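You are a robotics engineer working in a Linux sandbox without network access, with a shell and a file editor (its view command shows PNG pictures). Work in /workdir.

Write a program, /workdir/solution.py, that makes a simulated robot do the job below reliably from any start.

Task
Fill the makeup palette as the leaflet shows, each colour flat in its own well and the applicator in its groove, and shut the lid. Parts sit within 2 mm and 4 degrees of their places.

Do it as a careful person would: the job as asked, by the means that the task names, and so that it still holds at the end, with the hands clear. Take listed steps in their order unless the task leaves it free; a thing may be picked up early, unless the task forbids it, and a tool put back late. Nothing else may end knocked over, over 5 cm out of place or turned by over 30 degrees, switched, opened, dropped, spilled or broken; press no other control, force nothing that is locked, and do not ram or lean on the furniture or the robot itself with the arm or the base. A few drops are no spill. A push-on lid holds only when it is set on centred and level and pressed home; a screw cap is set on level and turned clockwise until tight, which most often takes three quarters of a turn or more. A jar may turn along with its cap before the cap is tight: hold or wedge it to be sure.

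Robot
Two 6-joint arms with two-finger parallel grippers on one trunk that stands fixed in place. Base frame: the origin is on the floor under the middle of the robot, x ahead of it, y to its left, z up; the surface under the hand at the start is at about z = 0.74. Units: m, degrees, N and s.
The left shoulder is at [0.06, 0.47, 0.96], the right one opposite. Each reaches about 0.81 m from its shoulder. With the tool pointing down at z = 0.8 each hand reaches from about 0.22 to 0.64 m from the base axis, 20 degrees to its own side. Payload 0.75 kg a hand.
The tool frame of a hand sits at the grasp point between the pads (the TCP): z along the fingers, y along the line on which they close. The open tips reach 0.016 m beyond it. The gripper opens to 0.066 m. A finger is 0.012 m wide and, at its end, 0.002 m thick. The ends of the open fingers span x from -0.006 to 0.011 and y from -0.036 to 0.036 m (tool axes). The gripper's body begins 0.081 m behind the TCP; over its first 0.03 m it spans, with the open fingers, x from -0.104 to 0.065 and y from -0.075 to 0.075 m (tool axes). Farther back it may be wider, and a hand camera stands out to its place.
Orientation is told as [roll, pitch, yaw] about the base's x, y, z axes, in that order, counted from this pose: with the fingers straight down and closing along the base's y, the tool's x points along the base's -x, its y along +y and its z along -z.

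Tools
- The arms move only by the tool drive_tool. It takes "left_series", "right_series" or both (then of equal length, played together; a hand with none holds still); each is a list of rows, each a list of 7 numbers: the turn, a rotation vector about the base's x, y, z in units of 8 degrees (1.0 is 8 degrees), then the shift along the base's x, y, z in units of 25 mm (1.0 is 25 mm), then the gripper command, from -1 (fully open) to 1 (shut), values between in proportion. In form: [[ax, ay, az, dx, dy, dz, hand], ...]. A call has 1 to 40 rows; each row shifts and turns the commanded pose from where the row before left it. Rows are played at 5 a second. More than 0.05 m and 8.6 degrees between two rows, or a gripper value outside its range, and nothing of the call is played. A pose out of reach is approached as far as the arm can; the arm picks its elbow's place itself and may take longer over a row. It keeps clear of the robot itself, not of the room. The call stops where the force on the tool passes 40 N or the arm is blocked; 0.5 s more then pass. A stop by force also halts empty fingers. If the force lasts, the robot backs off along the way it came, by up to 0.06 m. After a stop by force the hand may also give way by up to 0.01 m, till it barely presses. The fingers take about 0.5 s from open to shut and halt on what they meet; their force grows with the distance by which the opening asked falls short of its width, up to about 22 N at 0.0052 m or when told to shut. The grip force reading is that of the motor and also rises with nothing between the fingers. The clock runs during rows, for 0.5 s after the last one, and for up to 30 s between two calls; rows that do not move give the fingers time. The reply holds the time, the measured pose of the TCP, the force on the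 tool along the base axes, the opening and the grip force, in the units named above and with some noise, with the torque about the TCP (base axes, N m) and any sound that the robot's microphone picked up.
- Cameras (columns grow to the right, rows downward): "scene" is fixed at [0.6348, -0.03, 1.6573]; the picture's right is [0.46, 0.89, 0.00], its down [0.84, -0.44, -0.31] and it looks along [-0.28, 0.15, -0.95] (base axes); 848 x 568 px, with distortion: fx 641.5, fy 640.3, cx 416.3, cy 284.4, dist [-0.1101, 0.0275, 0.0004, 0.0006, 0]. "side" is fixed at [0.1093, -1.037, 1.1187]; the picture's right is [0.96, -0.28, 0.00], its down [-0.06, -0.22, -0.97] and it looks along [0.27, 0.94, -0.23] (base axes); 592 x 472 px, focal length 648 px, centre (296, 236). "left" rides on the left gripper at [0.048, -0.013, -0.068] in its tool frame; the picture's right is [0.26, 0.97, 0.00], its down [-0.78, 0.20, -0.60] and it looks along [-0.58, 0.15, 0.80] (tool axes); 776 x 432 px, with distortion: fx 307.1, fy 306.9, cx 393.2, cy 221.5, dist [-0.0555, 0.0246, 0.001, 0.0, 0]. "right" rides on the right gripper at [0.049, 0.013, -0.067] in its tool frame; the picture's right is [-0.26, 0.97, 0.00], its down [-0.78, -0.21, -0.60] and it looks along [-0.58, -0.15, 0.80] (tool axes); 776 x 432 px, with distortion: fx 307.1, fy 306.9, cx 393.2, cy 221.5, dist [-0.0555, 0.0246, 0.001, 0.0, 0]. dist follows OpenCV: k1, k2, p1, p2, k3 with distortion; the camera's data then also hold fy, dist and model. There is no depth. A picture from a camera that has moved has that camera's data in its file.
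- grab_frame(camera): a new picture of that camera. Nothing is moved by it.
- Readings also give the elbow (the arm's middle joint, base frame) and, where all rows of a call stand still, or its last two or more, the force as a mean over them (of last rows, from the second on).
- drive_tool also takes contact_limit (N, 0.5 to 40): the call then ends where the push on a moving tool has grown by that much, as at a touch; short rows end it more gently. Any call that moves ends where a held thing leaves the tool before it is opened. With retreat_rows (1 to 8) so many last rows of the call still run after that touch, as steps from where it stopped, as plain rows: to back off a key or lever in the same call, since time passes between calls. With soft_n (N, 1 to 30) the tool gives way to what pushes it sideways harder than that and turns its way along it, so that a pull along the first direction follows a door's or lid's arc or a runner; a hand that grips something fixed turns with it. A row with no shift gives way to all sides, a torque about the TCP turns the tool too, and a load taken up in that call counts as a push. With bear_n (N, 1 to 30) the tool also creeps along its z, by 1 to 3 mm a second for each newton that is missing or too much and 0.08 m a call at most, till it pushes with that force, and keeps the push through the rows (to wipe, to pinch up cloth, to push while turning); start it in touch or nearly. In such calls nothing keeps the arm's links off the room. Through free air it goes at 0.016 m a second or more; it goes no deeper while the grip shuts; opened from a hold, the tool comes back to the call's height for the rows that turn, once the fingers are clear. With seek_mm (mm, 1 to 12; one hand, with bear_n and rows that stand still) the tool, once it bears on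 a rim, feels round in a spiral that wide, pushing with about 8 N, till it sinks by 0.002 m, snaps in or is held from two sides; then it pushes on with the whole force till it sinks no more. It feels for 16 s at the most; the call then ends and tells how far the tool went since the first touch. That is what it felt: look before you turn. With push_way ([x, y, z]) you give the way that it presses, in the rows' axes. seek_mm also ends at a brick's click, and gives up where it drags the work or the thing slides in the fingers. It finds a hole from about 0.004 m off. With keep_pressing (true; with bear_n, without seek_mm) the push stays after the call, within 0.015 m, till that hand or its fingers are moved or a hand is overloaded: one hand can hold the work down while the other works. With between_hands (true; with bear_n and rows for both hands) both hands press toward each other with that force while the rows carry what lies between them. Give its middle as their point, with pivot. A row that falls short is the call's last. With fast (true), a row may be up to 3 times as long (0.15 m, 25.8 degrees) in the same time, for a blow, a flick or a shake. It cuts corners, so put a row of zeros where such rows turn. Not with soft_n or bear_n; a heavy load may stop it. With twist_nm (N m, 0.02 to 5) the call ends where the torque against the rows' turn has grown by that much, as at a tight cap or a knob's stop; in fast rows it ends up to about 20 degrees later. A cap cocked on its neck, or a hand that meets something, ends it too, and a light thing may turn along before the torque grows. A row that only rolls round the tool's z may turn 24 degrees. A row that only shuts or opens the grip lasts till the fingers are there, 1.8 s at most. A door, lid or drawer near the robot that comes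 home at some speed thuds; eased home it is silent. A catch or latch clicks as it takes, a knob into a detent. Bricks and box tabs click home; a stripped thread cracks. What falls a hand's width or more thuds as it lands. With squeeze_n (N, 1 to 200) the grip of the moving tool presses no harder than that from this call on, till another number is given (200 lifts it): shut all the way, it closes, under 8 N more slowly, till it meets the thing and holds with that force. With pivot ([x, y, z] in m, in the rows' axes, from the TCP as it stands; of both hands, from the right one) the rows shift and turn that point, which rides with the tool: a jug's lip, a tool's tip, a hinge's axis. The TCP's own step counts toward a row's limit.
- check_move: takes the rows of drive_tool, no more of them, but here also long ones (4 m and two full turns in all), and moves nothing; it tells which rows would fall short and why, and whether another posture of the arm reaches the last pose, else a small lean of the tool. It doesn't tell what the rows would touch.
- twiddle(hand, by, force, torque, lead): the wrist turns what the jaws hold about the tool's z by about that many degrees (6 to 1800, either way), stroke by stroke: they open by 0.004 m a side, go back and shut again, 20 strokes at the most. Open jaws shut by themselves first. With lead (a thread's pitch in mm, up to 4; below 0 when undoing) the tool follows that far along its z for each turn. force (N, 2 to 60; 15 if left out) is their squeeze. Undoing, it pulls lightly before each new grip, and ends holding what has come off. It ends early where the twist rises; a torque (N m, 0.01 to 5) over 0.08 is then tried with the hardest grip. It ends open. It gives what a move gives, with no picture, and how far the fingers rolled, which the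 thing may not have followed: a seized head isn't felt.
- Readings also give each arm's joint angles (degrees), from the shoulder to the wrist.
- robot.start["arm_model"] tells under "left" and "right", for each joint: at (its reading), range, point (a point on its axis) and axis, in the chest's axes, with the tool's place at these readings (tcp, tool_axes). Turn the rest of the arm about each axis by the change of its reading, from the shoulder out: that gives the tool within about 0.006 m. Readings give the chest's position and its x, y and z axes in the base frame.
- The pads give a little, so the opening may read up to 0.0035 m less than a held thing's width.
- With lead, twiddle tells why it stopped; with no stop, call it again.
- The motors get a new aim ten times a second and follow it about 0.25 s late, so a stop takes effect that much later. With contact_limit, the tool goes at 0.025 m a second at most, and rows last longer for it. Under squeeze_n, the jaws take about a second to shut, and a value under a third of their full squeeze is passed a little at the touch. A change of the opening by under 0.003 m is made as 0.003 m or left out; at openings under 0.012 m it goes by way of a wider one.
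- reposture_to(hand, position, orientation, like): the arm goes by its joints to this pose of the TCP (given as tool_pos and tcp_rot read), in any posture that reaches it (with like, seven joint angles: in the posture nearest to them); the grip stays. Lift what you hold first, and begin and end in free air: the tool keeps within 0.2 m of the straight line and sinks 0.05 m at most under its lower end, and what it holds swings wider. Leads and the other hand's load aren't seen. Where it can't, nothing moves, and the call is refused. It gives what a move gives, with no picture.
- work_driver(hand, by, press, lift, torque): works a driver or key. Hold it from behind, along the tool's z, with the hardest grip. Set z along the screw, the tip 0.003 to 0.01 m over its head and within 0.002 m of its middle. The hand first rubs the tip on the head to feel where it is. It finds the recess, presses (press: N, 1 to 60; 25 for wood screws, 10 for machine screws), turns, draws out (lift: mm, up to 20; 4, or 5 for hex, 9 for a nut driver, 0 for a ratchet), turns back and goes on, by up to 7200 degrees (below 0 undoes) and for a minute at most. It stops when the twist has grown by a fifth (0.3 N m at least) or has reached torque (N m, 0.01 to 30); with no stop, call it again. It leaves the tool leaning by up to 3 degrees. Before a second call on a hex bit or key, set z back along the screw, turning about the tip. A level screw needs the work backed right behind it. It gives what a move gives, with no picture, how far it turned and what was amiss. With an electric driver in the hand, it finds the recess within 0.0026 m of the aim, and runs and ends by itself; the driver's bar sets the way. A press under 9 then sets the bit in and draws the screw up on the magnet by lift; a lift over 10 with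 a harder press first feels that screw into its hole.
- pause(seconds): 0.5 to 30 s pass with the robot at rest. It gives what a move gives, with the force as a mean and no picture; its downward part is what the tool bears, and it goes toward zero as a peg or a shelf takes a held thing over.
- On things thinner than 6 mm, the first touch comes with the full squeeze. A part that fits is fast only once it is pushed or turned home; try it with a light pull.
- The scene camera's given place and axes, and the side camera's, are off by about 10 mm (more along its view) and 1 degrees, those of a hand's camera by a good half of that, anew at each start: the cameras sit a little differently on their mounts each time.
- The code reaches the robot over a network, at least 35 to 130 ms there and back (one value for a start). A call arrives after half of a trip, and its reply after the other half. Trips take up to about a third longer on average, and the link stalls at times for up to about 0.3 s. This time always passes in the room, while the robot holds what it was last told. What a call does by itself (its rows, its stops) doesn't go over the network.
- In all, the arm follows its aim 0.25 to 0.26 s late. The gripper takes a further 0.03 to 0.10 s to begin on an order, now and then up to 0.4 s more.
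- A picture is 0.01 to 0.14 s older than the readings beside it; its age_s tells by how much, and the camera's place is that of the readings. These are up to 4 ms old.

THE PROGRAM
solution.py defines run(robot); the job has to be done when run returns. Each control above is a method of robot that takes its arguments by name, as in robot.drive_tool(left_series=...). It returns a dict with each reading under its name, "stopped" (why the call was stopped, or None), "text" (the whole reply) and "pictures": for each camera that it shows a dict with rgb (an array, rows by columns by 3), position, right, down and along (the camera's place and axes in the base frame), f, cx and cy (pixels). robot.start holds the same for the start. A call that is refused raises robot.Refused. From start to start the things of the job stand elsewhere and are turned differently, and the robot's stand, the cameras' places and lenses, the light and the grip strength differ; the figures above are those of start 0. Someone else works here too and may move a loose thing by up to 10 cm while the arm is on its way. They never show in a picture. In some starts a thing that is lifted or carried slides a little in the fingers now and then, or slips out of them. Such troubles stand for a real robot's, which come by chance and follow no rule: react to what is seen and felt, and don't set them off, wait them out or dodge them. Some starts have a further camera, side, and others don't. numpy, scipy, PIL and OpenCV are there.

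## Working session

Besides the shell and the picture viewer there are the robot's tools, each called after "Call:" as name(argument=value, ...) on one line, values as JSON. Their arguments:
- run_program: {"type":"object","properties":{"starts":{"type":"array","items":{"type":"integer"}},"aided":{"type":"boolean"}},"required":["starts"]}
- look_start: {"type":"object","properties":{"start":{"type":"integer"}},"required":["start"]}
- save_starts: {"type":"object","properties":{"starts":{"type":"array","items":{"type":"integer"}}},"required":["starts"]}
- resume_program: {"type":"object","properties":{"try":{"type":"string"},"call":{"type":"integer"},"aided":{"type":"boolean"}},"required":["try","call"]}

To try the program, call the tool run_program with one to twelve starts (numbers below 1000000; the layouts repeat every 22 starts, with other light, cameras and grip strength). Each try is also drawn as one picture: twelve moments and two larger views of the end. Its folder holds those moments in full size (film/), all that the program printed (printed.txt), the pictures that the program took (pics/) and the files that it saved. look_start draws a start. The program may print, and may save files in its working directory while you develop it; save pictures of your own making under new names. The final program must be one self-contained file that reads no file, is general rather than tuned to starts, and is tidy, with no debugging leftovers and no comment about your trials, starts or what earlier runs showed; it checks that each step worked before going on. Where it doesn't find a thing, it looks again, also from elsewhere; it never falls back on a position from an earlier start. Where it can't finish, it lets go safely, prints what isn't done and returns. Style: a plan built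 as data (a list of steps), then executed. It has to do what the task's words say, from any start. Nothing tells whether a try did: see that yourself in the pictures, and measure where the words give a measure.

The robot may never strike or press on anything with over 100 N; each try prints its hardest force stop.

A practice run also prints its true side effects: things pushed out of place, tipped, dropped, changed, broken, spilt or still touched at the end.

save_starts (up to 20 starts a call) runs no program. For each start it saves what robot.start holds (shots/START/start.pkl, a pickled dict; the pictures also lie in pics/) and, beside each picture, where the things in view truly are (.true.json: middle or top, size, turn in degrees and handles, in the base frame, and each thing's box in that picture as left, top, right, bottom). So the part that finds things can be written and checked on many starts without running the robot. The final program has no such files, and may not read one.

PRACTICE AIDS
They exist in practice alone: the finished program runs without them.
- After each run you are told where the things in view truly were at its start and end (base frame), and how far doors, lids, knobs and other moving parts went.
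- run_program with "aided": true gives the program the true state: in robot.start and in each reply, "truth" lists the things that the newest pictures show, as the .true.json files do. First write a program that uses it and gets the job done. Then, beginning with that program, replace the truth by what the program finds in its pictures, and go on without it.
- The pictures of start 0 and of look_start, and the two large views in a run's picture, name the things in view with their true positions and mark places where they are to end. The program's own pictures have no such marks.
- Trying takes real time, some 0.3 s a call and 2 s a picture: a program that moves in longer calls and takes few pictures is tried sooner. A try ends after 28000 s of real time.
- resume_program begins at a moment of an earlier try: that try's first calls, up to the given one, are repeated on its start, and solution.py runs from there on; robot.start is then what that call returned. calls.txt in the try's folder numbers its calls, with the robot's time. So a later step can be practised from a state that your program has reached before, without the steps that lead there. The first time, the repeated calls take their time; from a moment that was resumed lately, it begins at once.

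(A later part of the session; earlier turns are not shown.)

```bash
cd /workdir; cat > dev/rel.sh <<'EOF'
for r in "$@"; do echo == $r; grep -E -A1 'at release' runs/$r/debug.txt | grep -v '^--' | sed 's/eyeshadow pan//; s/palette .*//; s/at release://; s/\[[0-9]*\] TRUTH//; s/yaw .*//' | paste - - | cut -c1-150; done
EOF
sh dev/rel.sh 016_start0 016_start16; grep -E 'lie |moved|MISHAP' runs/016_start0/debug.txt | grep -vE 'highest (-?0|1)\.' | cut -c1-150
```

```text
== 016_start0
[64]  free 5.2 missing [-0.69  0.68  0.27] entered 5.1	 white  [-0.72 -1.19  4.  ] tilt 3 
[101]  free 3.7 missing [0.5  0.06 0.88] entered 3.2	 yellow  [-0.73 -0.56  4.  ] tilt 4 
[140]  free 3.6 missing [ 0.57 -0.19  1.65] entered 3.1	 orange  [0.25 1.08 5.  ] tilt 5 
[232]  free 4.1 missing [ 0.16 -0.56  1.01] entered 2.9	 orange  [-1.75  1.05  7.  ] tilt 1 
[306]  free 3.3 missing [-0.11  0.79  1.63] entered 2.7	 orange  [0.27 0.08 5.  ] tilt 2 
[343]  free 4.5 missing [-0.82 -0.41 -0.03] entered 4.5	 red  [-0.13  0.81  4.  ] tilt 1 
[385]  free 4.8 missing [ 0.03 -0.43 -0.14] entered 4.5	 purple  [-1.08 -1.58  4.  ] tilt 1 
[424]  free 4.5 missing [ 0.36 -0.77  1.16] entered 3.8	 blue  [-0.11  0.07  5.  ] tilt 8 
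[515]  free 3.4 missing [ 0.01 -0.29  0.27] entered 2.2	 blue  [-1.14  2.05  7.  ] tilt 6 
[615]  free 4.0 missing [0.4  0.65 2.77] entered 3.3	 blue  [0.89 0.09 5.  ] tilt 1 
[655]  free 4.8 missing [ 0.47 -0.23  1.21] entered 5.0	 green  [-0.48 -0.2   4.  ] tilt 1 
[695]  free 4.5 missing [-0.27 -0.88  0.72] entered 4.0	 brown  [-1.47 -0.59  4.  ] tilt 0 
[736]  free 4.2 missing [-0.52  0.01  0.1 ] entered 3.4	 black  [-0.48  0.06  5.  ] tilt 8 
[839]  free 3.4 missing [-0.11  0.09  0.58] entered 2.1	 black  [0.52 0.07 6.  ] tilt 1 
[852]  free 3.4 missing [-0.39  0.56  0.47] entered 3.5	 black  [0.05 0.12 5.  ] tilt 1 
[896]  free 3.7 missing [1.12 0.08 0.53] entered 2.6	 highlighter pan [-1.43 -0.    5.  ] tilt 0 
[936]  free 2.6 missing [-1.07  0.23 -0.5 ] entered 1.3	 blusher pan [-2.21  0.95  7.  ] tilt 1 
[953]  free 2.6 missing [-0.8   0.3  -0.01] entered 1.7	 blusher pan [-1.21  0.99  7.  ] tilt 0 
[969]  free 2.6 missing [ 0.08  0.02 -0.45] entered 1.4	 blusher pan [-0.21  1.02  7.  ] tilt 0 
[985]  free 2.6 missing [ 0.41 -0.12 -0.07] entered 1.6	 blusher pan [-0.21  1.02  7.  ] tilt 0 
[1034]  free 5.3 missing [-0.63  0.11 -0.31] entered 4.9	 blusher pan [-0.17  0.02  4.  ] tilt 0 
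[1075]  free 4.0 missing [ 0.53  0.1  -0.1 ] entered 3.6	 bronzer pan [ 0.12 -0.99  5.  ] tilt 4 
[1127]  free 4.2 missing [0.23 0.09 0.24] entered 2.9	 applicator [-0.97  0.43  5.  ] tilt 3 
[1207]  free 3.7 missing [1.11 0.1  1.01] entered 3.8	 applicator [ 0.06 -0.53  4.  ] tilt 1 
== 016_start16
[66]  free 5.5 missing [-0.21  0.   -0.07] entered 3.9	 white  [-0.32  0.48  6.  ] tilt 1 
[103]  free 3.2 missing [0.94 0.96 1.98] entered 2.6	 yellow  [ 0.79 -0.58  5.  ] tilt 0 
[182]  free 4.4 missing [-0.31  0.03 -0.45] entered 3.4	 orange  [0.79 0.31 5.  ] tilt 9 
[259]  free 4.0 missing [ 0.41 -0.01  0.62] entered 4.1	 orange  [-0.15 -0.74  4.  ] tilt 1 
[298]  free 3.6 missing [ 0.48 -0.44  1.74] entered 3.6	 red  [ 0.62 -0.52  5.  ] tilt 1 
[339]  free 3.7 missing [ 0.67 -0.48  0.09] entered 3.5	 purple  [-0.32 -0.68  4.  ] tilt 1 
[376]  free 4.1 missing [ 0.5  -0.74  0.63] entered 3.2	 blue  [ 0.73 -0.75  5.  ] tilt 0 
[417]  free 5.5 missing [-0.47 -0.08  0.14] entered 3.4	 green  [0.4  1.42 5.  ] tilt 8 
[498]  free 4.3 missing [0.57 0.98 1.18] entered 4.3	 green  [-0.54  0.37  4.  ] tilt 0 
[537]  free 3.7 missing [ 0.17 -0.43  0.54] entered 3.2	 brown  [-0.49  0.26  5.  ] tilt 1 
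[576]  free 3.7 missing [-0.21 -0.9   1.31] entered 3.1	 black  [-0.43  0.15  5.  ] tilt 1 
[617]  free 4.3 missing [ 0.5  -0.54 -0.41] entered 2.4	 highlighter pan [-1.12  0.03  6.  ] tilt 0 
[658]  free 3.9 missing [ 0.12 -0.24  0.44] entered 2.1	 blusher pan [-0.29  1.03  6.  ] tilt 1 
[675]  free 3.9 missing [-0.62 -0.29 -0.16] entered 2.0	 blusher pan [-0.29  1.03  7.  ] tilt 1 
[690]  free 3.9 missing [-0.19 -0.88  0.02] entered 1.7	 blusher pan [-1.29  0.98  7.  ] tilt 1 
[712]  free 3.9 missing [ 0.12 -0.24  0.29] entered 2.2	 blusher pan [-0.24  0.03  7.  ] tilt 1 
[761]  free 3.7 missing [-0.42  0.18 -0.18] entered 4.0	 blusher pan [ 0.81 -0.91  4.  ] tilt 0 
[797]  free 4.6 missing [0.17 0.52 0.06] entered 4.5	 bronzer pan [ 0.7  -0.97  4.  ] tilt 2 
[840]  free 4.1 missing [-0.03 -0.35 -0.27] entered 4.7	 applicator [0.04 0.42 3.  ] tilt 0 
[146] lie orange 1.0 76 [-0.12 -0.01  1.5   6.72 -3.03 -0.01] highest 3.2
[146] MISHAP Mishap("the orange doesn't lie flat in its well")
[151] lie orange 1.0 76 [-0.1  -0.06  1.64  7.27 -2.17  0.  ] highest 3.4
[238] lie orange 1.0 76 [-0.12 -0.05  1.77  3.05  6.31  0.  ] highest 3.4
[238] MISHAP Mishap("the orange doesn't lie flat in its well")
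[243] lie orange 1.0 76 [-0.13 -0.07  1.77  2.87  5.89  0.  ] highest 3.2
[430] lie blue 1.0 76 [-0.2  -0.07  1.95  7.56 -3.79 -0.01] highest 3.9
[430] MISHAP Mishap("the blue doesn't lie flat in its well")
[435] lie blue 1.0 76 [-0.13 -0.07  1.8   7.24 -4.14 -0.01] highest 3.7
[521] lie blue 1.0 76 [-0.45  0.75  2.48  9.34  4.56  0.  ] highest 4.8
[521] MISHAP Mishap("the blue doesn't lie flat in its well")
[526] lie blue 1.0 76 [-0.36  0.7   2.56 10.13  6.04 -0.01] highest 5.2
[543] MISHAP Mishap("the fingers don't get round the blue")
[549] lie blue 1.0 76 [-0.49  0.76  2.45 10.14  4.21 -0.  ] highest 4.9
[742] lie black 1.0 76 [-0.04  0.01  1.49  7.97 -0.76  0.01] highest 3.3
[742] MISHAP Mishap("the black doesn't lie flat in its well")
[747] lie black 1.0 76 [-0.07  0.01  1.49  7.32 -0.66  0.  ] highest 3.2
[768] MISHAP Mishap("the fingers don't get round the black")
[774] lie black 0.96 73 [-0.22 -0.16  1.12  8.69 -0.84  0.01] highest 3.1
[985] MISHAP Mishap("the blusher doesn't go into its well")
[1133] lie applicator 1.0 90 [ 0.45  0.32  1.37 -0.    5.64 -0.16] highest 6.3
[1133] MISHAP Mishap("the applicator doesn't lie flat in its well")
[1138] lie applicator 1.0 72 [-1.12  0.29  1.36 -0.    1.49  0.1 ] highest 2.7
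```

View /workdir/runs/016_start15/film.png

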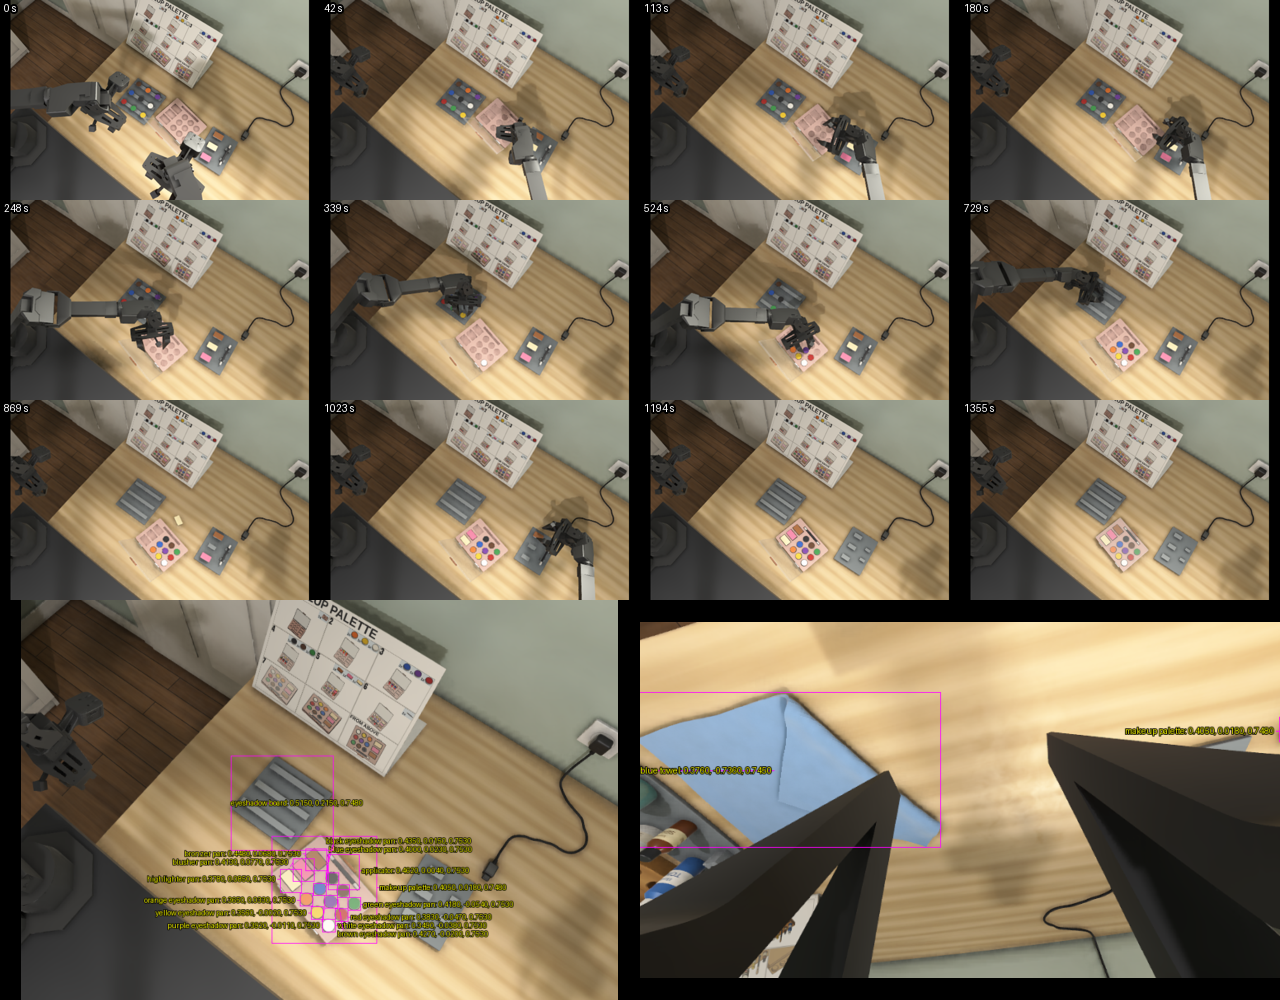

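```bash
cd /workdir && ls && wc -l src/* && cat build.sh && cat dev/hook.py
```

```text
__pycache__
build.sh
dev
pics
runs
shots
solution.py
src
start0
tmp
   90 src/a_geometry.py
   82 src/b_things.py
  357 src/c_vision.py
  220 src/d_arm.py
  221 src/e_sight.py
  128 src/f_routes.py
  527 src/g_job.py
 1625 total
cat src/[a-z]_*.py dev/hook.py > solution.py && python3 -m py_compile solution.py && echo built


import pickle as _pickle, time as _time, traceback as _tb
_LOG=[]
def dbg(*a,level=1):
    if a[0]=='truth':
        p=a[1]; n=p.name if p.half==STICK else p.name+(' eyeshadow pan' if p.half==ROUND else ' pan'); T=ROBOT.truth
        if n not in T or 'makeup palette' not in T: return
        w=T['makeup palette']; W=pose(np.array(w['centre'][:2]+[.754])*1000,rot_z(w['yaw']))@pose((0,-2,0))
        a=('TRUTH',n,carry(inv(W@p.well),np.array(T[n]['centre'])*1000+[0,0,4]),'tilt',T[n].get('tilt'),'yaw',T[n].get('yaw',0)-w['yaw'],'palette',w['centre'],w['yaw'])
    line=f'[{len(ROBOT.log)-1}] '+' '.join(str(x) for x in a); _LOG.append(('  ' if level>1 else '')+line)
    if a[0]=='MISHAP' and 'Traceback' in a[1]: print(line); raise SystemExit
class _Logged:
    def __init__(s,r):
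        s._r=r; s.start=r.start; s.Refused=r.Refused; s.log=[('start',{},r.start)]; s.truth={}
        s._note(r.start)
    def _note(s,rep):
        for t in rep.get('truth',[]) or []: s.truth[t['name']]=t
    def __getattr__(s,n):
        f=getattr(s._r,n)
        def g(**k):
            rep=f(**k); s._note(rep)
            d={a:b for a,b in rep.items() if a!='text' or rep.get('stopped') or 'heard' in b or 'sound' in b or 'short' in b or 'microphone' in b}
            if d.get('pictures'): d['pictures']={c:{a:b for a,b in p.items() if a!='rgb'} for c,p in d['pictures'].items()}
            s.log.append((n,k,d))
            if 'text' in d and n!='grab_frame': dbg('TEXT',[l for l in d['text'].split('\n') if not l.startswith(('left_','right_','chest','time_s','truth'))])
            return rep
        return g
_STATES={}; _shoot=Sight.shoot
def _hook(self,arm):
    shot=_shoot(self,arm)
    _STATES[len(ROBOT.log)-1]=dict(width=shot.width,camera=arm.camera_at(shot.joints),tool=arm.tool_at(shot.joints),palette=None if self.palette is None else self.palette.copy(),seated=[p.seated for p in self.parts],poses=[p.pose for p in self.parts],gain=self.gains.get(arm.name),arm=arm.name)
    return shot
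Sight.shoot=_hook
_run=run
def run(robot):
    global ROBOT
    ROBOT=r=_Logged(robot); np.set_printoptions(suppress=True,precision=2,linewidth=200,legacy='1.25')
    try: _run(r)
    except SystemExit: pass
    except Exception: dbg(_tb.format_exc())
    finally:
        r.log[0]=('start',{},{**robot.start,'pictures':{c:{a:b for a,b in p.items() if a!='rgb'} for c,p in robot.start['pictures'].items()}})
        _pickle.dump(r.log,open('log.pkl','wb')); _pickle.dump(_STATES,open('states.pkl','wb')); open('debug.txt','w').write('\n'.join(_LOG)); print('calls',len(r.log),'cpu',round(_time.process_time(),1))
```

```bash
cd /workdir && cat src/g_job*
```

```text
# ---------------------------------------------------------------- moving about and finding things

Load = namedtuple("Load", "part stance held source")
ALL_ROUND = range(0, 360, 15)


class Bench:
    """The two arms, which move one at a time, and what is known of the things before them."""

    def __init__(self, robot):
        self.robot, self.arms = robot, [Arm(robot, "left"), Arm(robot, "right")]
        self.parts = [Part(*row) for row in LEAFLET]
        self.sight = Sight(robot, self.arms, self.parts)
        self.load, self.parked = None, set()

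    @property
    def room(self):
        return Room(self.sight.table, self.sight.palette)

    def move(self, arm, goal):
        self.parked.discard(arm)
        arm.follow(self.room.route(arm, goal, [carry(self.load.held, self.load.part.hull())] if self.load else []))

    def park(self, *arms):
        for arm in arms:
            if arm not in self.parked:
                self.move(arm, hand_pose(Stance(arm, False, 0, 0), np.array([250, arm.shoulder[1], 980])))
                self.parked.add(arm)

    def travel(self, arm, goal):
        """Takes a hand to the goal by a clear way, with the other one out of the way."""
        self.park(*(other for other in self.arms if other is not arm))
        self.move(arm, goal)

    def hover(self, options, places, sights):
        """Brings a hand to the first place or another, in the easiest stance from which its camera has the sights."""
        room, best, choice = self.room, np.inf, None
        views = {arm: View(self.robot.start["pictures"][arm.name], arm.mount).hiding(np.eye(4), finger_hulls(50))
                 for arm in self.arms}
        for place, stance in product(places, options):
            cost = room.strain(stance, place, [0]) + norm(place - places[0]) / 80
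            if cost < best:
                tool, view = hand_pose(stance, place), views[stance.arm]
                cost += abs(stance.arm.joints_for(tool) - stance.arm.joints).max() / 300
                cost += 3 * (1 - sample(view.free, view.project(inv(tool), sights)[None]).mean())
            if cost < best:
                best, choice = cost, (stance, place)
        if choice is None:
            raise Mishap("no hand reaches there")
        dbg('hover', choice[0].arm.name, choice[0][1:], choice[1] - places[0], round(best, 1), level=2)
        self.travel(choice[0].arm, hand_pose(*choice))
        return choice[0]

    def hover_over_palette(self, arms, offset, tilt):
        places = self.sight.palette[:3, 3] + offset + grid((0, -60, 60), (0, -60, 60, -120, 120), [0])
        sights = carry(self.sight.palette, grid(np.linspace(-90, 90, 7), np.linspace(-70, 70, 5), [0]))
        return self.hover(stances(arms, ALL_ROUND, [tilt]), places, sights).arm

    def scan(self):
        """Views from the hands' cameras, high over the table."""
        for y in (0, 170, -170, 320, -320):
            sights = grid((350, 450, 550), (y - 100, y, y + 100), [TABLE])
            arm = self.hover(stances(self.arms, ALL_ROUND, [34]), grid((420, 360), [y], [930]), sights).arm
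            arm.open_to(FULL_OPENING)
            yield self.sight.view(self.sight.shoot(arm))

    def survey(self, register=False):
        """Looks at the whole table with the hands out of the way."""
        self.park(*self.arms)
        view, found = self.sight.scene_view(register)
        if not found and not self.sight.palette_is_sure:
            fit = next(filter(None, map(self.sight.search_palette, self.scan())), None)
            if fit is None:
                raise Mishap("the palette is nowhere to be seen")
            self.sight.expect_palette(fit.pose)
        for part in self.parts:
            if part.seated is None and (part.pose is None or register):
                part.pose = self.sight.search_part(view, part, np.array([*WORK_MIDDLE, RAIL_LEVEL]), 400)
                dbg(part.name, None if part.pose is None else part.pose[:3, 3], level=1 + (part.pose is not None))
        rows = [part.pose[0, 3] for part in self.parts if part.pose is not None] or [self.sight.palette[0, 3]]
        last_row = self.sight.table.last_row if self.sight.table else np.median(rows) + 55
        self.sight.table = Table(view, self.sight.palette, last_row)
        return view

    def calibrate(self, arm):
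        """Learns where the camera sits from the fingers, and the joints' errors from looks at the palette."""
        self.hover_over_palette([arm], (-50, -60 * arm.side, 110), 26)
        shots = []
        for width in (24, 45, FULL_OPENING):
            arm.open_to(width)
            shots.append(self.sight.shoot(arm))
        mount = fit_mount(shots)
        if mount is None:
            raise Mishap(f"the {arm.name} fingers don't show clearly")
        arm.mount = mount
        self.sight.see_palette(shots[-1], from_afar=True)
        for offset, tilt in (((-30, -70 * arm.side, 50), 12), ((-30, -20 * arm.side, 40), 38)):
            self.hover_over_palette([arm], offset, tilt)
            self.sight.see_palette(self.sight.shoot(arm))

    def locate_palette(self):
        """Finds the palette again if it was not where it was expected."""
        if self.sight.palette_is_sure:
            return
        self.survey()
        calibrated = [arm for arm in self.arms if arm.mount is not arm.stated_mount]
        if len(calibrated) == 2:
            arm = self.hover_over_palette(calibrated, (-50, 0, 110), 26)
            arm.open_to(FULL_OPENING)
            self.sight.see_palette(self.sight.shoot(arm), from_afar=True)
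            self.survey(register=True)

    def locate_part(self, part):
        self.survey()
        if part.pose is None:
            finds = (self.sight.search_part(view, part, np.r_[view.pose[:2, 3], RAIL_LEVEL], 220) for view in self.scan())
            part.pose = next((found for found in finds if found is not None), None)
        if part.pose is None:
            part.pose, part.not_at = self.sight.palette @ part.seat, []     # the next try begins with a look at its well
            raise Mishap(f"the {part.name} is nowhere to be seen")


# ---------------------------------------------------------------- the job

# Straight walls by which the palette can be pinched: middle, direction, thickness, and the wells beside them.
WALLS = [((58, 26), 0, 8.7, {"highlighter", "blusher"}), ((58, -10), 0, 8.7, {"blusher", "bronzer"}),
         ((87.7, 8), 90, 14.0, {"blusher"}), ((87.7, -28), 90, 14.0, {"bronzer"}),
         ((-35, -66), 0, 9.8, {"applicator"}), ((35, -66), 0, 9.8, {"applicator"})]
HOOK_DEPTH, LID_FALLS = 16.0, 40.0


class Job(Bench):
    """The steps of the job. Each checks its outcome and raises Mishap where it has to be done again."""

    # ---- the palette's place

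    def all_in_reach(self, palette, limit):
        room, left = Room(self.sight.table, palette), [part for part in self.parts if part.seated is None]
        return (all(room.is_easy(self.arms, part, palette @ part.seat, limit) for part in reversed(left))
                and all(room.is_easy(self.arms, part, part.pose, 9) for part in left if part.pose is not None))

    def best_pinch(self, goal):
        """The easiest wall and stance for drawing the palette to the goal: strain, wall, thickness, stance."""
        start, filled = self.sight.palette, {part.name for part in self.parts if part.seated is not None}
        rooms, best = (self.room, Room(self.sight.table, goal)), (np.inf,)
        for middle, direction, thickness, wells in WALLS:
            wall = np.array([*middle, -GRIP_DEPTH])
            for stance in stances(self.arms, [] if wells & filled else [direction, direction + 180], TILTS[:4]):
                strain = sum(room.strain(stance._replace(heading=stance.heading + yaw_of(frame)), carry(frame, wall))
                             for room, frame in zip(rooms, (start, goal)))
                best = min(best, (strain, wall, thickness, stance), key=lambda choice: choice[0])
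        return best

    def better_place(self):
        """The nearest pose of the palette, over bare table, in which all that is left to do is within easy reach."""
        start, rim = self.sight.palette, outline(PALETTE_HALF, spacing=8)[0]
        moves = grid(np.arange(-160, 41, 20), np.arange(-60, 61, 20), [0], [0], [0], (0, -12, 12))
        for limit, move in product((1.5, 3, 6), sorted(moves, key=lambda move: norm(move * (1, 1, 0, 0, 0, 2.5)))):
            way = [nudge(share * move, start[:3, 3]) @ start for share in np.linspace(0.2, 1, 5)]
            if min(self.sight.table.gap(carry(frame, rim)) for frame in way) > 9 and self.all_in_reach(way[-1], limit):
                if self.best_pinch(way[-1])[0] < 12:
                    return way[-1]
        raise Mishap("there is no better place for the palette")

    def bring_palette_near(self):
        """Where a well can't be reached, pinches a wall of the palette and draws it along the table."""
        self.locate_palette()
        if self.all_in_reach(self.sight.palette, 6):
            return
        goal = self.better_place()
        strain, wall, thickness, stance = self.best_pinch(goal)
        dbg('shift', step_of(inv(self.sight.palette) @ goal), goal[:2, 3], round(strain, 1), wall, stance.arm.name, stance[1:])
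        arm = stance.arm

        def pinching(palette, height):
            return hand_pose(stance._replace(heading=stance.heading + yaw_of(palette)), carry(palette, wall) + height * UP)

        self.travel(arm, pinching(self.sight.palette, 30))
        arm.open_to(thickness + 20)
        self.sight.see_palette(self.sight.shoot(arm))
        arm.go_straight(pinching(self.sight.palette, 11), 7)
        self.sight.see_palette(self.sight.shoot(arm))
        arm.open_to(thickness + (6 if wall[1] < -60 else 12))
        missing = arm.sink(grip_point(stance), carry(self.sight.palette, wall), 1.4, GRIP_DEPTH + 1)
        arm.open_to(0)
        dbg('pinch', missing, arm.width)
        if missing[2] < -2 or not thickness - 4.5 < arm.width < thickness + 2:
            raise Mishap("the fingers missed the palette's wall")
        self.sight.palette_is_sure = False
        start = self.sight.palette
        for share in (0.1, 0.25, 0.5, 0.75, 1, 1):      # each leg makes up for the drag that the one before has shown
            arm.go_straight(pinching(start @ nudge(share * step_of(inv(start) @ goal)), 0.5), 5)
        arm.relax()
        arm.open_to(thickness + 5)
        arm.rise_to(TRAVEL_LEVEL)
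        self.sight.expect_palette(goal)
        self.locate_palette()
        dbg('shifted', step_of(inv(goal) @ self.sight.palette))
        if apart(self.sight.palette, goal) > 15:
            raise Mishap("the palette didn't come along")

    # ---- the parts

    def fill(self, part):
        """Brings the part into its well, by way of the bare table where no one grasp will do."""
        if part.seated is not None:
            return
        self.locate_palette()
        if part.pose is None:
            self.locate_part(part)
        if apart(part.pose, self.sight.palette @ part.seat) < 8 and self.examine(part):
            return
        for _ in range(3):
            if part.pose is None:
                self.locate_part(part)
            grasp = self.approach(part)
            self.take(part, grasp.take)
            if off_palette(self.sight.palette, grasp.target[:3, 3]) < 0:
                self.insert(part, grasp.give)
                if self.examine(part, grasp.give):
                    return
                raise Mishap(f"the {part.name} doesn't lie flat in its well")
            self.set_down(grasp.give, grasp.target)
            part.tried = []
        raise Mishap(f"the {part.name} didn't get to its well")

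    def bare_spots(self, part):
        """Poses for the part on the bare table, well apart, the nearest to its way first."""
        middle, margin = (part.pose + self.sight.palette @ part.seat)[:3, 3] / 2, part.half[0] + 32
        others = [other.pose[:3, 3] for other in self.parts if other.pose is not None and other is not part]
        places, chosen = grid(np.arange(290, 560, 20), np.arange(-340, 341, 20), [TABLE + PART_HEIGHT]), []
        for place in places[norm(places - middle, axis=1).argsort()]:
            if (len(chosen) < 12 and min(self.sight.table.gap([place]), off_palette(self.sight.palette, place)) > margin
                    and all(norm(place - other) > 80 for other in others + chosen)):
                chosen.append(place)
        return [pose(place, rot_z(yaw)) for place in chosen for yaw in range(0, 180, 180 if part.half == ROUND else 30)]

    def next_grasp(self, part):
        """The grasp that takes the part to its well, or else to a spot from where a second grasp does."""
        on_palette = off_palette(self.sight.palette, part.pose[:3, 3]) < 0
        best = self.room.best_grasp(self.arms, part, part.pose, self.sight.palette @ part.seat)
        if on_palette or best.strain > 6:
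            self.survey()
            room, least = self.room, np.inf if on_palette else best.strain
            for spot in self.bare_spots(part):
                first = room.best_grasp(self.arms, part, part.pose, spot)
                total = first.strain + 3
                if total < least:
                    total += room.best_grasp(self.arms, part, spot, self.sight.palette @ part.seat).strain
                if total < least:
                    best, least = first, total
            if least == np.inf:
                self.bring_palette_near()
                raise Mishap(f"no hand can bring the {part.name} to its well")
        return best

    def approach(self, part):
        """Brings a hand over the part and returns the grasp that suits where it is seen from there."""
        for _ in range(3):
            planned, grasp = part.pose, self.next_grasp(part)
            stance = grasp.take
            dbg('grasp', part.name, stance.arm.name, np.round(stance[1:]), np.round(grasp.give[1:]), round(grasp.strain, 1), grasp.target[:3, 3])
            part.tried.append(stance)
            self.travel(stance.arm, hand_pose(stance, planned[:3, 3] + 30 * UP))
            stance.arm.open_to(part.width_across(planned, stance.heading) + 16)
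            self.sight.see_part(self.sight.shoot(stance.arm), part, first=True)
            turn = yaw_of(inv(planned) @ part.twin(part.pose, yaw_of(planned)))
            if apart(part.pose, planned) < 12 and abs(turn) < 10:
                return grasp._replace(take=stance._replace(heading=stance.heading + turn))
            part.tried.pop()
        raise Mishap(f"the {part.name} doesn't stay in one place")

    def take(self, part, stance):
        """Grips the part by its upper half, or as low as it gets on the palette, and lifts it."""
        arm, point, before = stance.arm, grip_point(stance), part.pose
        arm.go_straight(hand_pose(stance, before[:3, 3] + 8 * UP), 8)
        self.sight.see_part(self.sight.shoot(arm), part, first=False)
        if apart(part.pose, before) > 8:
            raise Mishap(f"the {part.name} has moved")
        top, width = part.pose[:3, 3], part.width_across(part.pose, stance.heading)
        goal = top - GRIP_DEPTH * UP
        if off_palette(self.sight.palette, top) < 0:
            goal[2] = TABLE + PALETTE_HEIGHT + TIP_OVERHANG
        arm.open_to(width + 9)
        for last in (False, False, True):
            missing = arm.sink(point, goal, 1.4, top[2] - goal[2] - 1)
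            if last or (abs(missing[2]) < 1.3 and norm(missing[:2]) < 2.2):
                break
            dbg('again', missing)
            arm.go_straight(hand_pose(stance, top + 6 * UP), 8)
        arm.relax()
        if carry(arm.tool, point)[2] > top[2] - 1.2:
            raise Mishap(f"the fingers don't get round the {part.name}")
        arm.open_to(0)
        dbg('grip', missing, 'now', goal - carry(arm.tool, point), 'width', round(arm.width, 1))
        quarter = 0 if part.half == ROUND else 90 * round(wrap(yaw_of(part.pose) - stance.heading) / 90)
        held = inv(arm.tool) @ pose(top, rot_z(stance.heading + quarter))
        held[1, 3] = 0
        self.load, part.pose, part.not_at = Load(part, stance, held, part.pose), None, []
        self.check_grip()
        arm.rise_to(TRAVEL_LEVEL)
        self.check_grip()

    def check_grip(self):
        part, stance, held, _ = self.load
        if not -4.5 < stance.arm.width - 2 * part.half[int(abs(held[1, 1]) > 0.7)] < 1.5:
            raise Mishap(f"the {part.name} is not squarely between the fingers")

    def poised(self, stance, target, height):
        """The tool pose, as near to the stance as can be, that holds the load level at this height over the target."""
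        frame = self.load.part.twin(target, yaw_of(hand_pose(stance, UP) @ self.load.held))
        return pose(height * UP) @ frame @ inv(self.load.held)

    def release(self, arm):
        self.load = None
        arm.open_to(arm.width + 7)
        arm.rise_to(TRAVEL_LEVEL)

    def set_down(self, stance, target):
        """Lays the load on the table or back on its rails."""
        arm, part, held = stance.arm, self.load.part, self.load.held
        self.travel(arm, self.poised(stance, target, TRAVEL_LEVEL + 3 - target[2, 3]))
        self.check_grip()
        arm.go_straight(self.poised(stance, target, 8), 7)
        missing = arm.sink(held[:3, 3], target[:3, 3] + UP, 2.0, 2)
        rest = arm.press(held[:3, 3], target[2, 3] - 1)
        dbg('set down', missing, round(rest - target[2, 3], 1))
        self.release(arm)
        part.pose = target

    def look_at_load(self):
        """Looks where the load sits in the fingers and where the palette lies."""
        self.check_grip()
        part, stance, held, _ = self.load
        shot = self.sight.shoot(stance.arm)
        self.load = self.load._replace(held=self.sight.see_held(shot, part, held))
        self.sight.see_palette(shot, [carry(self.load.held, part.hull(1))])

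    def insert(self, part, stance):
        """Lowers the load into its well and lets go only once it has entered."""
        arm = stance.arm
        self.travel(arm, self.poised(stance, self.sight.palette @ part.seat, WELL_DEPTH + 22))
        self.look_at_load()
        for _ in range(4):
            arm.go_straight(self.poised(stance, self.sight.palette @ part.seat, WELL_DEPTH + 6), 6)
            self.look_at_load()
            base, brim = carry(self.load.held, -PART_HEIGHT * UP), (self.sight.palette @ part.well)[:3, 3]
            depth = carry(arm.tool, grip_point(stance))[2] - TIP_OVERHANG - carry(arm.tool, base)[2]
            missing = arm.sink(base, brim - 0.8 * UP, 0.8, 1.6)
            entered = brim[2] - arm.press(base, brim[2] - min(depth, WELL_DEPTH))
            dbg('at release: free', round(depth, 1), 'missing', missing, 'entered', round(entered, 1))
            dbg('truth', part)
            if entered > (CHAMFER + np.clip(depth, 1.5, 3.4)) / 2:
                return self.release(arm)
        raise Mishap(f"the {part.name} doesn't go into its well")

    def examine(self, part, stance=None):
        """Looks at the well from two places and tells whether the part lies flat in it."""
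        seat = self.sight.palette @ part.seat
        over, sights = seat[:3, 3] + 30 * UP, carry(seat, part.outline(2)[0])
        if stance is None:
            stance = self.hover(stances(self.arms, ALL_ROUND, (18, 34)), [over], sights)
        stance.arm.open_to(50)
        views = [self.sight.palette_view(self.sight.shoot(stance.arm), part)]
        asides = np.array([(-45, 0, 10), (-30, 35, 10), (-30, -35, 10), (35, 0, 25), (0, 0, 55)])
        self.hover([stance], over + asides @ rot_z(stance.heading).T, sights)
        views.append(self.sight.palette_view(self.sight.shoot(stance.arm), part))
        lie, flat = lie_of(part, views)
        dbg('truth', part)
        if flat:
            part.seated, part.pose = lie, None
        else:
            part.pose = None if lie is None else levelled(self.sight.palette @ lie, (self.sight.palette @ lie)[2, 3])
        return part.seated is not None

    def inspect(self):
        """Looks over the filled palette, and more closely at any part that doesn't show in its well."""
        view = self.survey()
        view.pose, doubtful = inv(self.sight.palette) @ view.pose, []
        for part in self.parts:
            if part.seated is not None:
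                fit = fit_edges({view: partial(part_edges, part, sunk=True)}, part.seated, (2, 2, 0.1, 0.1, 0.1, 1), (3, 2))
                dbg('inspect', part.name, round(fit.support, 2), round(apart(fit.pose, part.seated), 1), shows(view, part, fit), level=2)
                if not shows(view, part, fit) or apart(fit.pose, part.seated) > 4:
                    doubtful.append(part)
        for part in self.parts:
            if part in doubtful:
                dbg('doubtful', part.name)
                part.seated, part.pose = None, self.sight.palette @ part.seat
            self.fill(part)

    # ---- the lid

    def best_hook(self):
        """The easiest stance for hooking the open lid, and where along its edge; fingers that lie along it are best."""
        palette, room, best = self.sight.palette, Room(self.sight.table), (np.inf,)
        for stance, along in product(stances(self.arms, ALL_ROUND, range(10, 81, 10)), range(-70, 71, 35)):
            crossing = hand_pose(stance, UP)[:3, 2] @ lid_frame(palette, LID_OPEN)[:3, 2]
            cost = (crossing / 0.45) ** 2 + (along / 70) ** 2 + (stance.tilt / 70) ** 2
            if cost < best[0]:
                way = hook_way(palette, stance, along, (LID_OPEN, 80, LID_FALLS))
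                cost += sum(room.tightness(stance, place) for place in way) / 3
            if cost < best[0] and self.room.gaps(hand_pose(stance, way[1]))[:-1].min() > 8:
                best = cost, stance, along
        if best[0] == np.inf:
            raise Mishap("no hand reaches behind the lid")
        dbg('hook', round(best[0], 1), best[1].arm.name, best[1][1:], best[2])
        return best[1:]

    def shut_lid(self):
        """Tips the lid with the shut fingertips till it sinks by itself; the catch clicks as it takes."""
        self.locate_palette()
        stance, along = self.best_hook()
        arm, way = stance.arm, hook_way(self.sight.palette, stance, along, np.arange(LID_OPEN, LID_FALLS, -3))
        ready, behind, *arc = (hand_pose(stance, place) for place in way)
        arm.open_to(0)
        self.travel(arm, ready)
        arm.go_straight(behind, 10)
        arm.clicked = False
        arm.follow(list(map(arm.joints_for, arc)))
        arm.play(arm.rest(15))
        dbg('lid', arm.clicked, ROBOT.truth.get('palette lid', {}).get('now'))
        if not arm.clicked:
            self.press_lid()

    def press_lid(self):
        """Presses on a front corner of the lid, which tells by its height whether it is down."""
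        self.survey()
        corners = carry(self.sight.palette, [(75, -56, 30), (-75, -56, 30)])
        stance = self.hover(stances(self.arms, ALL_ROUND), corners, corners)
        arm, point = stance.arm, grip_point(stance)
        arm.open_to(0)
        arm.clicked = False
        arm.sink(point, np.r_[carry(arm.tool, point)[:2], TABLE + PALETTE_HEIGHT + 2], 4, 0)
        height = arm.press(point, TABLE + PALETTE_HEIGHT) - TABLE - PALETTE_HEIGHT
        arm.rise_to(TRAVEL_LEVEL)
        dbg('lid height', height, arm.clicked)
        if not arm.clicked and not 6 < height < 11:
            raise Mishap("the lid is not shut")

    # ---- after a mishap, and at the end

    def let_go(self):
        """Puts back what is still held, or failing that lowers it where it is, and lifts the hands off the work."""
        if self.load is not None:
            part, stance, held, source = self.load
            try:
                self.check_grip()
                stance.arm.rise_to(TRAVEL_LEVEL)
                self.set_down(stance, source)
            except Mishap:
                if stance.arm.width > part.half[1]:
                    place = carry(stance.arm.tool, held[:3, 3])
                    stance.arm.sink(held[:3, 3], np.r_[place[:2], TABLE + PART_HEIGHT], 10, 0)
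                self.release(stance.arm)
        for arm in self.arms:
            if arm not in self.parked:
                if arm.grip == 1:
                    arm.open_to(arm.width + 6)
                arm.rise_to(TRAVEL_LEVEL)

    def clear_hands(self):
        self.let_go()
        self.park(*self.arms)


def hook_way(palette, stance, along, angles):
    """The fingertips' places: clear of the open lid, behind it, and then with the fingers on it at each angle."""
    fingers, way = hand_pose(stance, UP)[:3, 2], []
    for angle in angles:
        lid = lid_frame(palette, angle)
        x, y, z = fingers @ lid[:3, :3]
        overlap = min(HOOK_DEPTH / max(y, 0.01), (PALETTE_HALF[0] + along * np.sign(x)) / max(abs(x), 0.01))
        way.append(carry(lid, (along, HOOK_DEPTH - LID_LENGTH, 4 + (max(z, 0) + 0.3) * overlap)))
        if len(way) == 1:
            behind = way[0] + 10 * lid[:3, 2]
            way = [behind - (overlap + 25) * fingers, behind, way[0]]
    return way


# ---------------------------------------------------------------- the plan

Step = namedtuple("Step", "name action essential")     # without an essential step the later ones make no sense
TRIES = 6


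def make_plan(job):
    return [
        Step("find the palette and the parts", job.survey, True),
        *(Step(f"calibrate the {arm.name} arm", partial(job.calibrate, arm), True) for arm in reversed(job.arms)),
        Step("set the scene camera right", partial(job.survey, register=True), True),
        Step("bring the palette within reach", job.bring_palette_near, False),
        *(Step(f"put the {part.name} in its place", partial(job.fill, part), False) for part in job.parts),
        Step("check that every part lies in its place", job.inspect, True),
        Step("shut the lid", job.shut_lid, True),
    ]


def carry_out(job, step):
    """Tries a step till it works, setting things straight in between, and tells whether it did."""
    for attempt in range(TRIES):
        try:
            job.let_go()
            if attempt:
                job.locate_palette()
            step.action()
            return True
        except Exception as trouble:
            dbg('MISHAP', repr(trouble) if isinstance(trouble, Mishap) else _tb.format_exc())
            print(f"{step.name}: {trouble}")
    return False


def run(robot):
    job = Job(robot)
    plan, not_done = make_plan(job), []
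    for number, step in enumerate(plan):
        if not carry_out(job, step):
            not_done.append(step.name)
            if step.essential:
                not_done += [later.name for later in plan[number + 1:]]
                break
    if not carry_out(job, Step("clear the hands", job.clear_hands, True)):
        not_done.append("clear the hands")
    print("Not done: " + "; ".join(not_done) if not_done else "The palette is filled and shut.")
```

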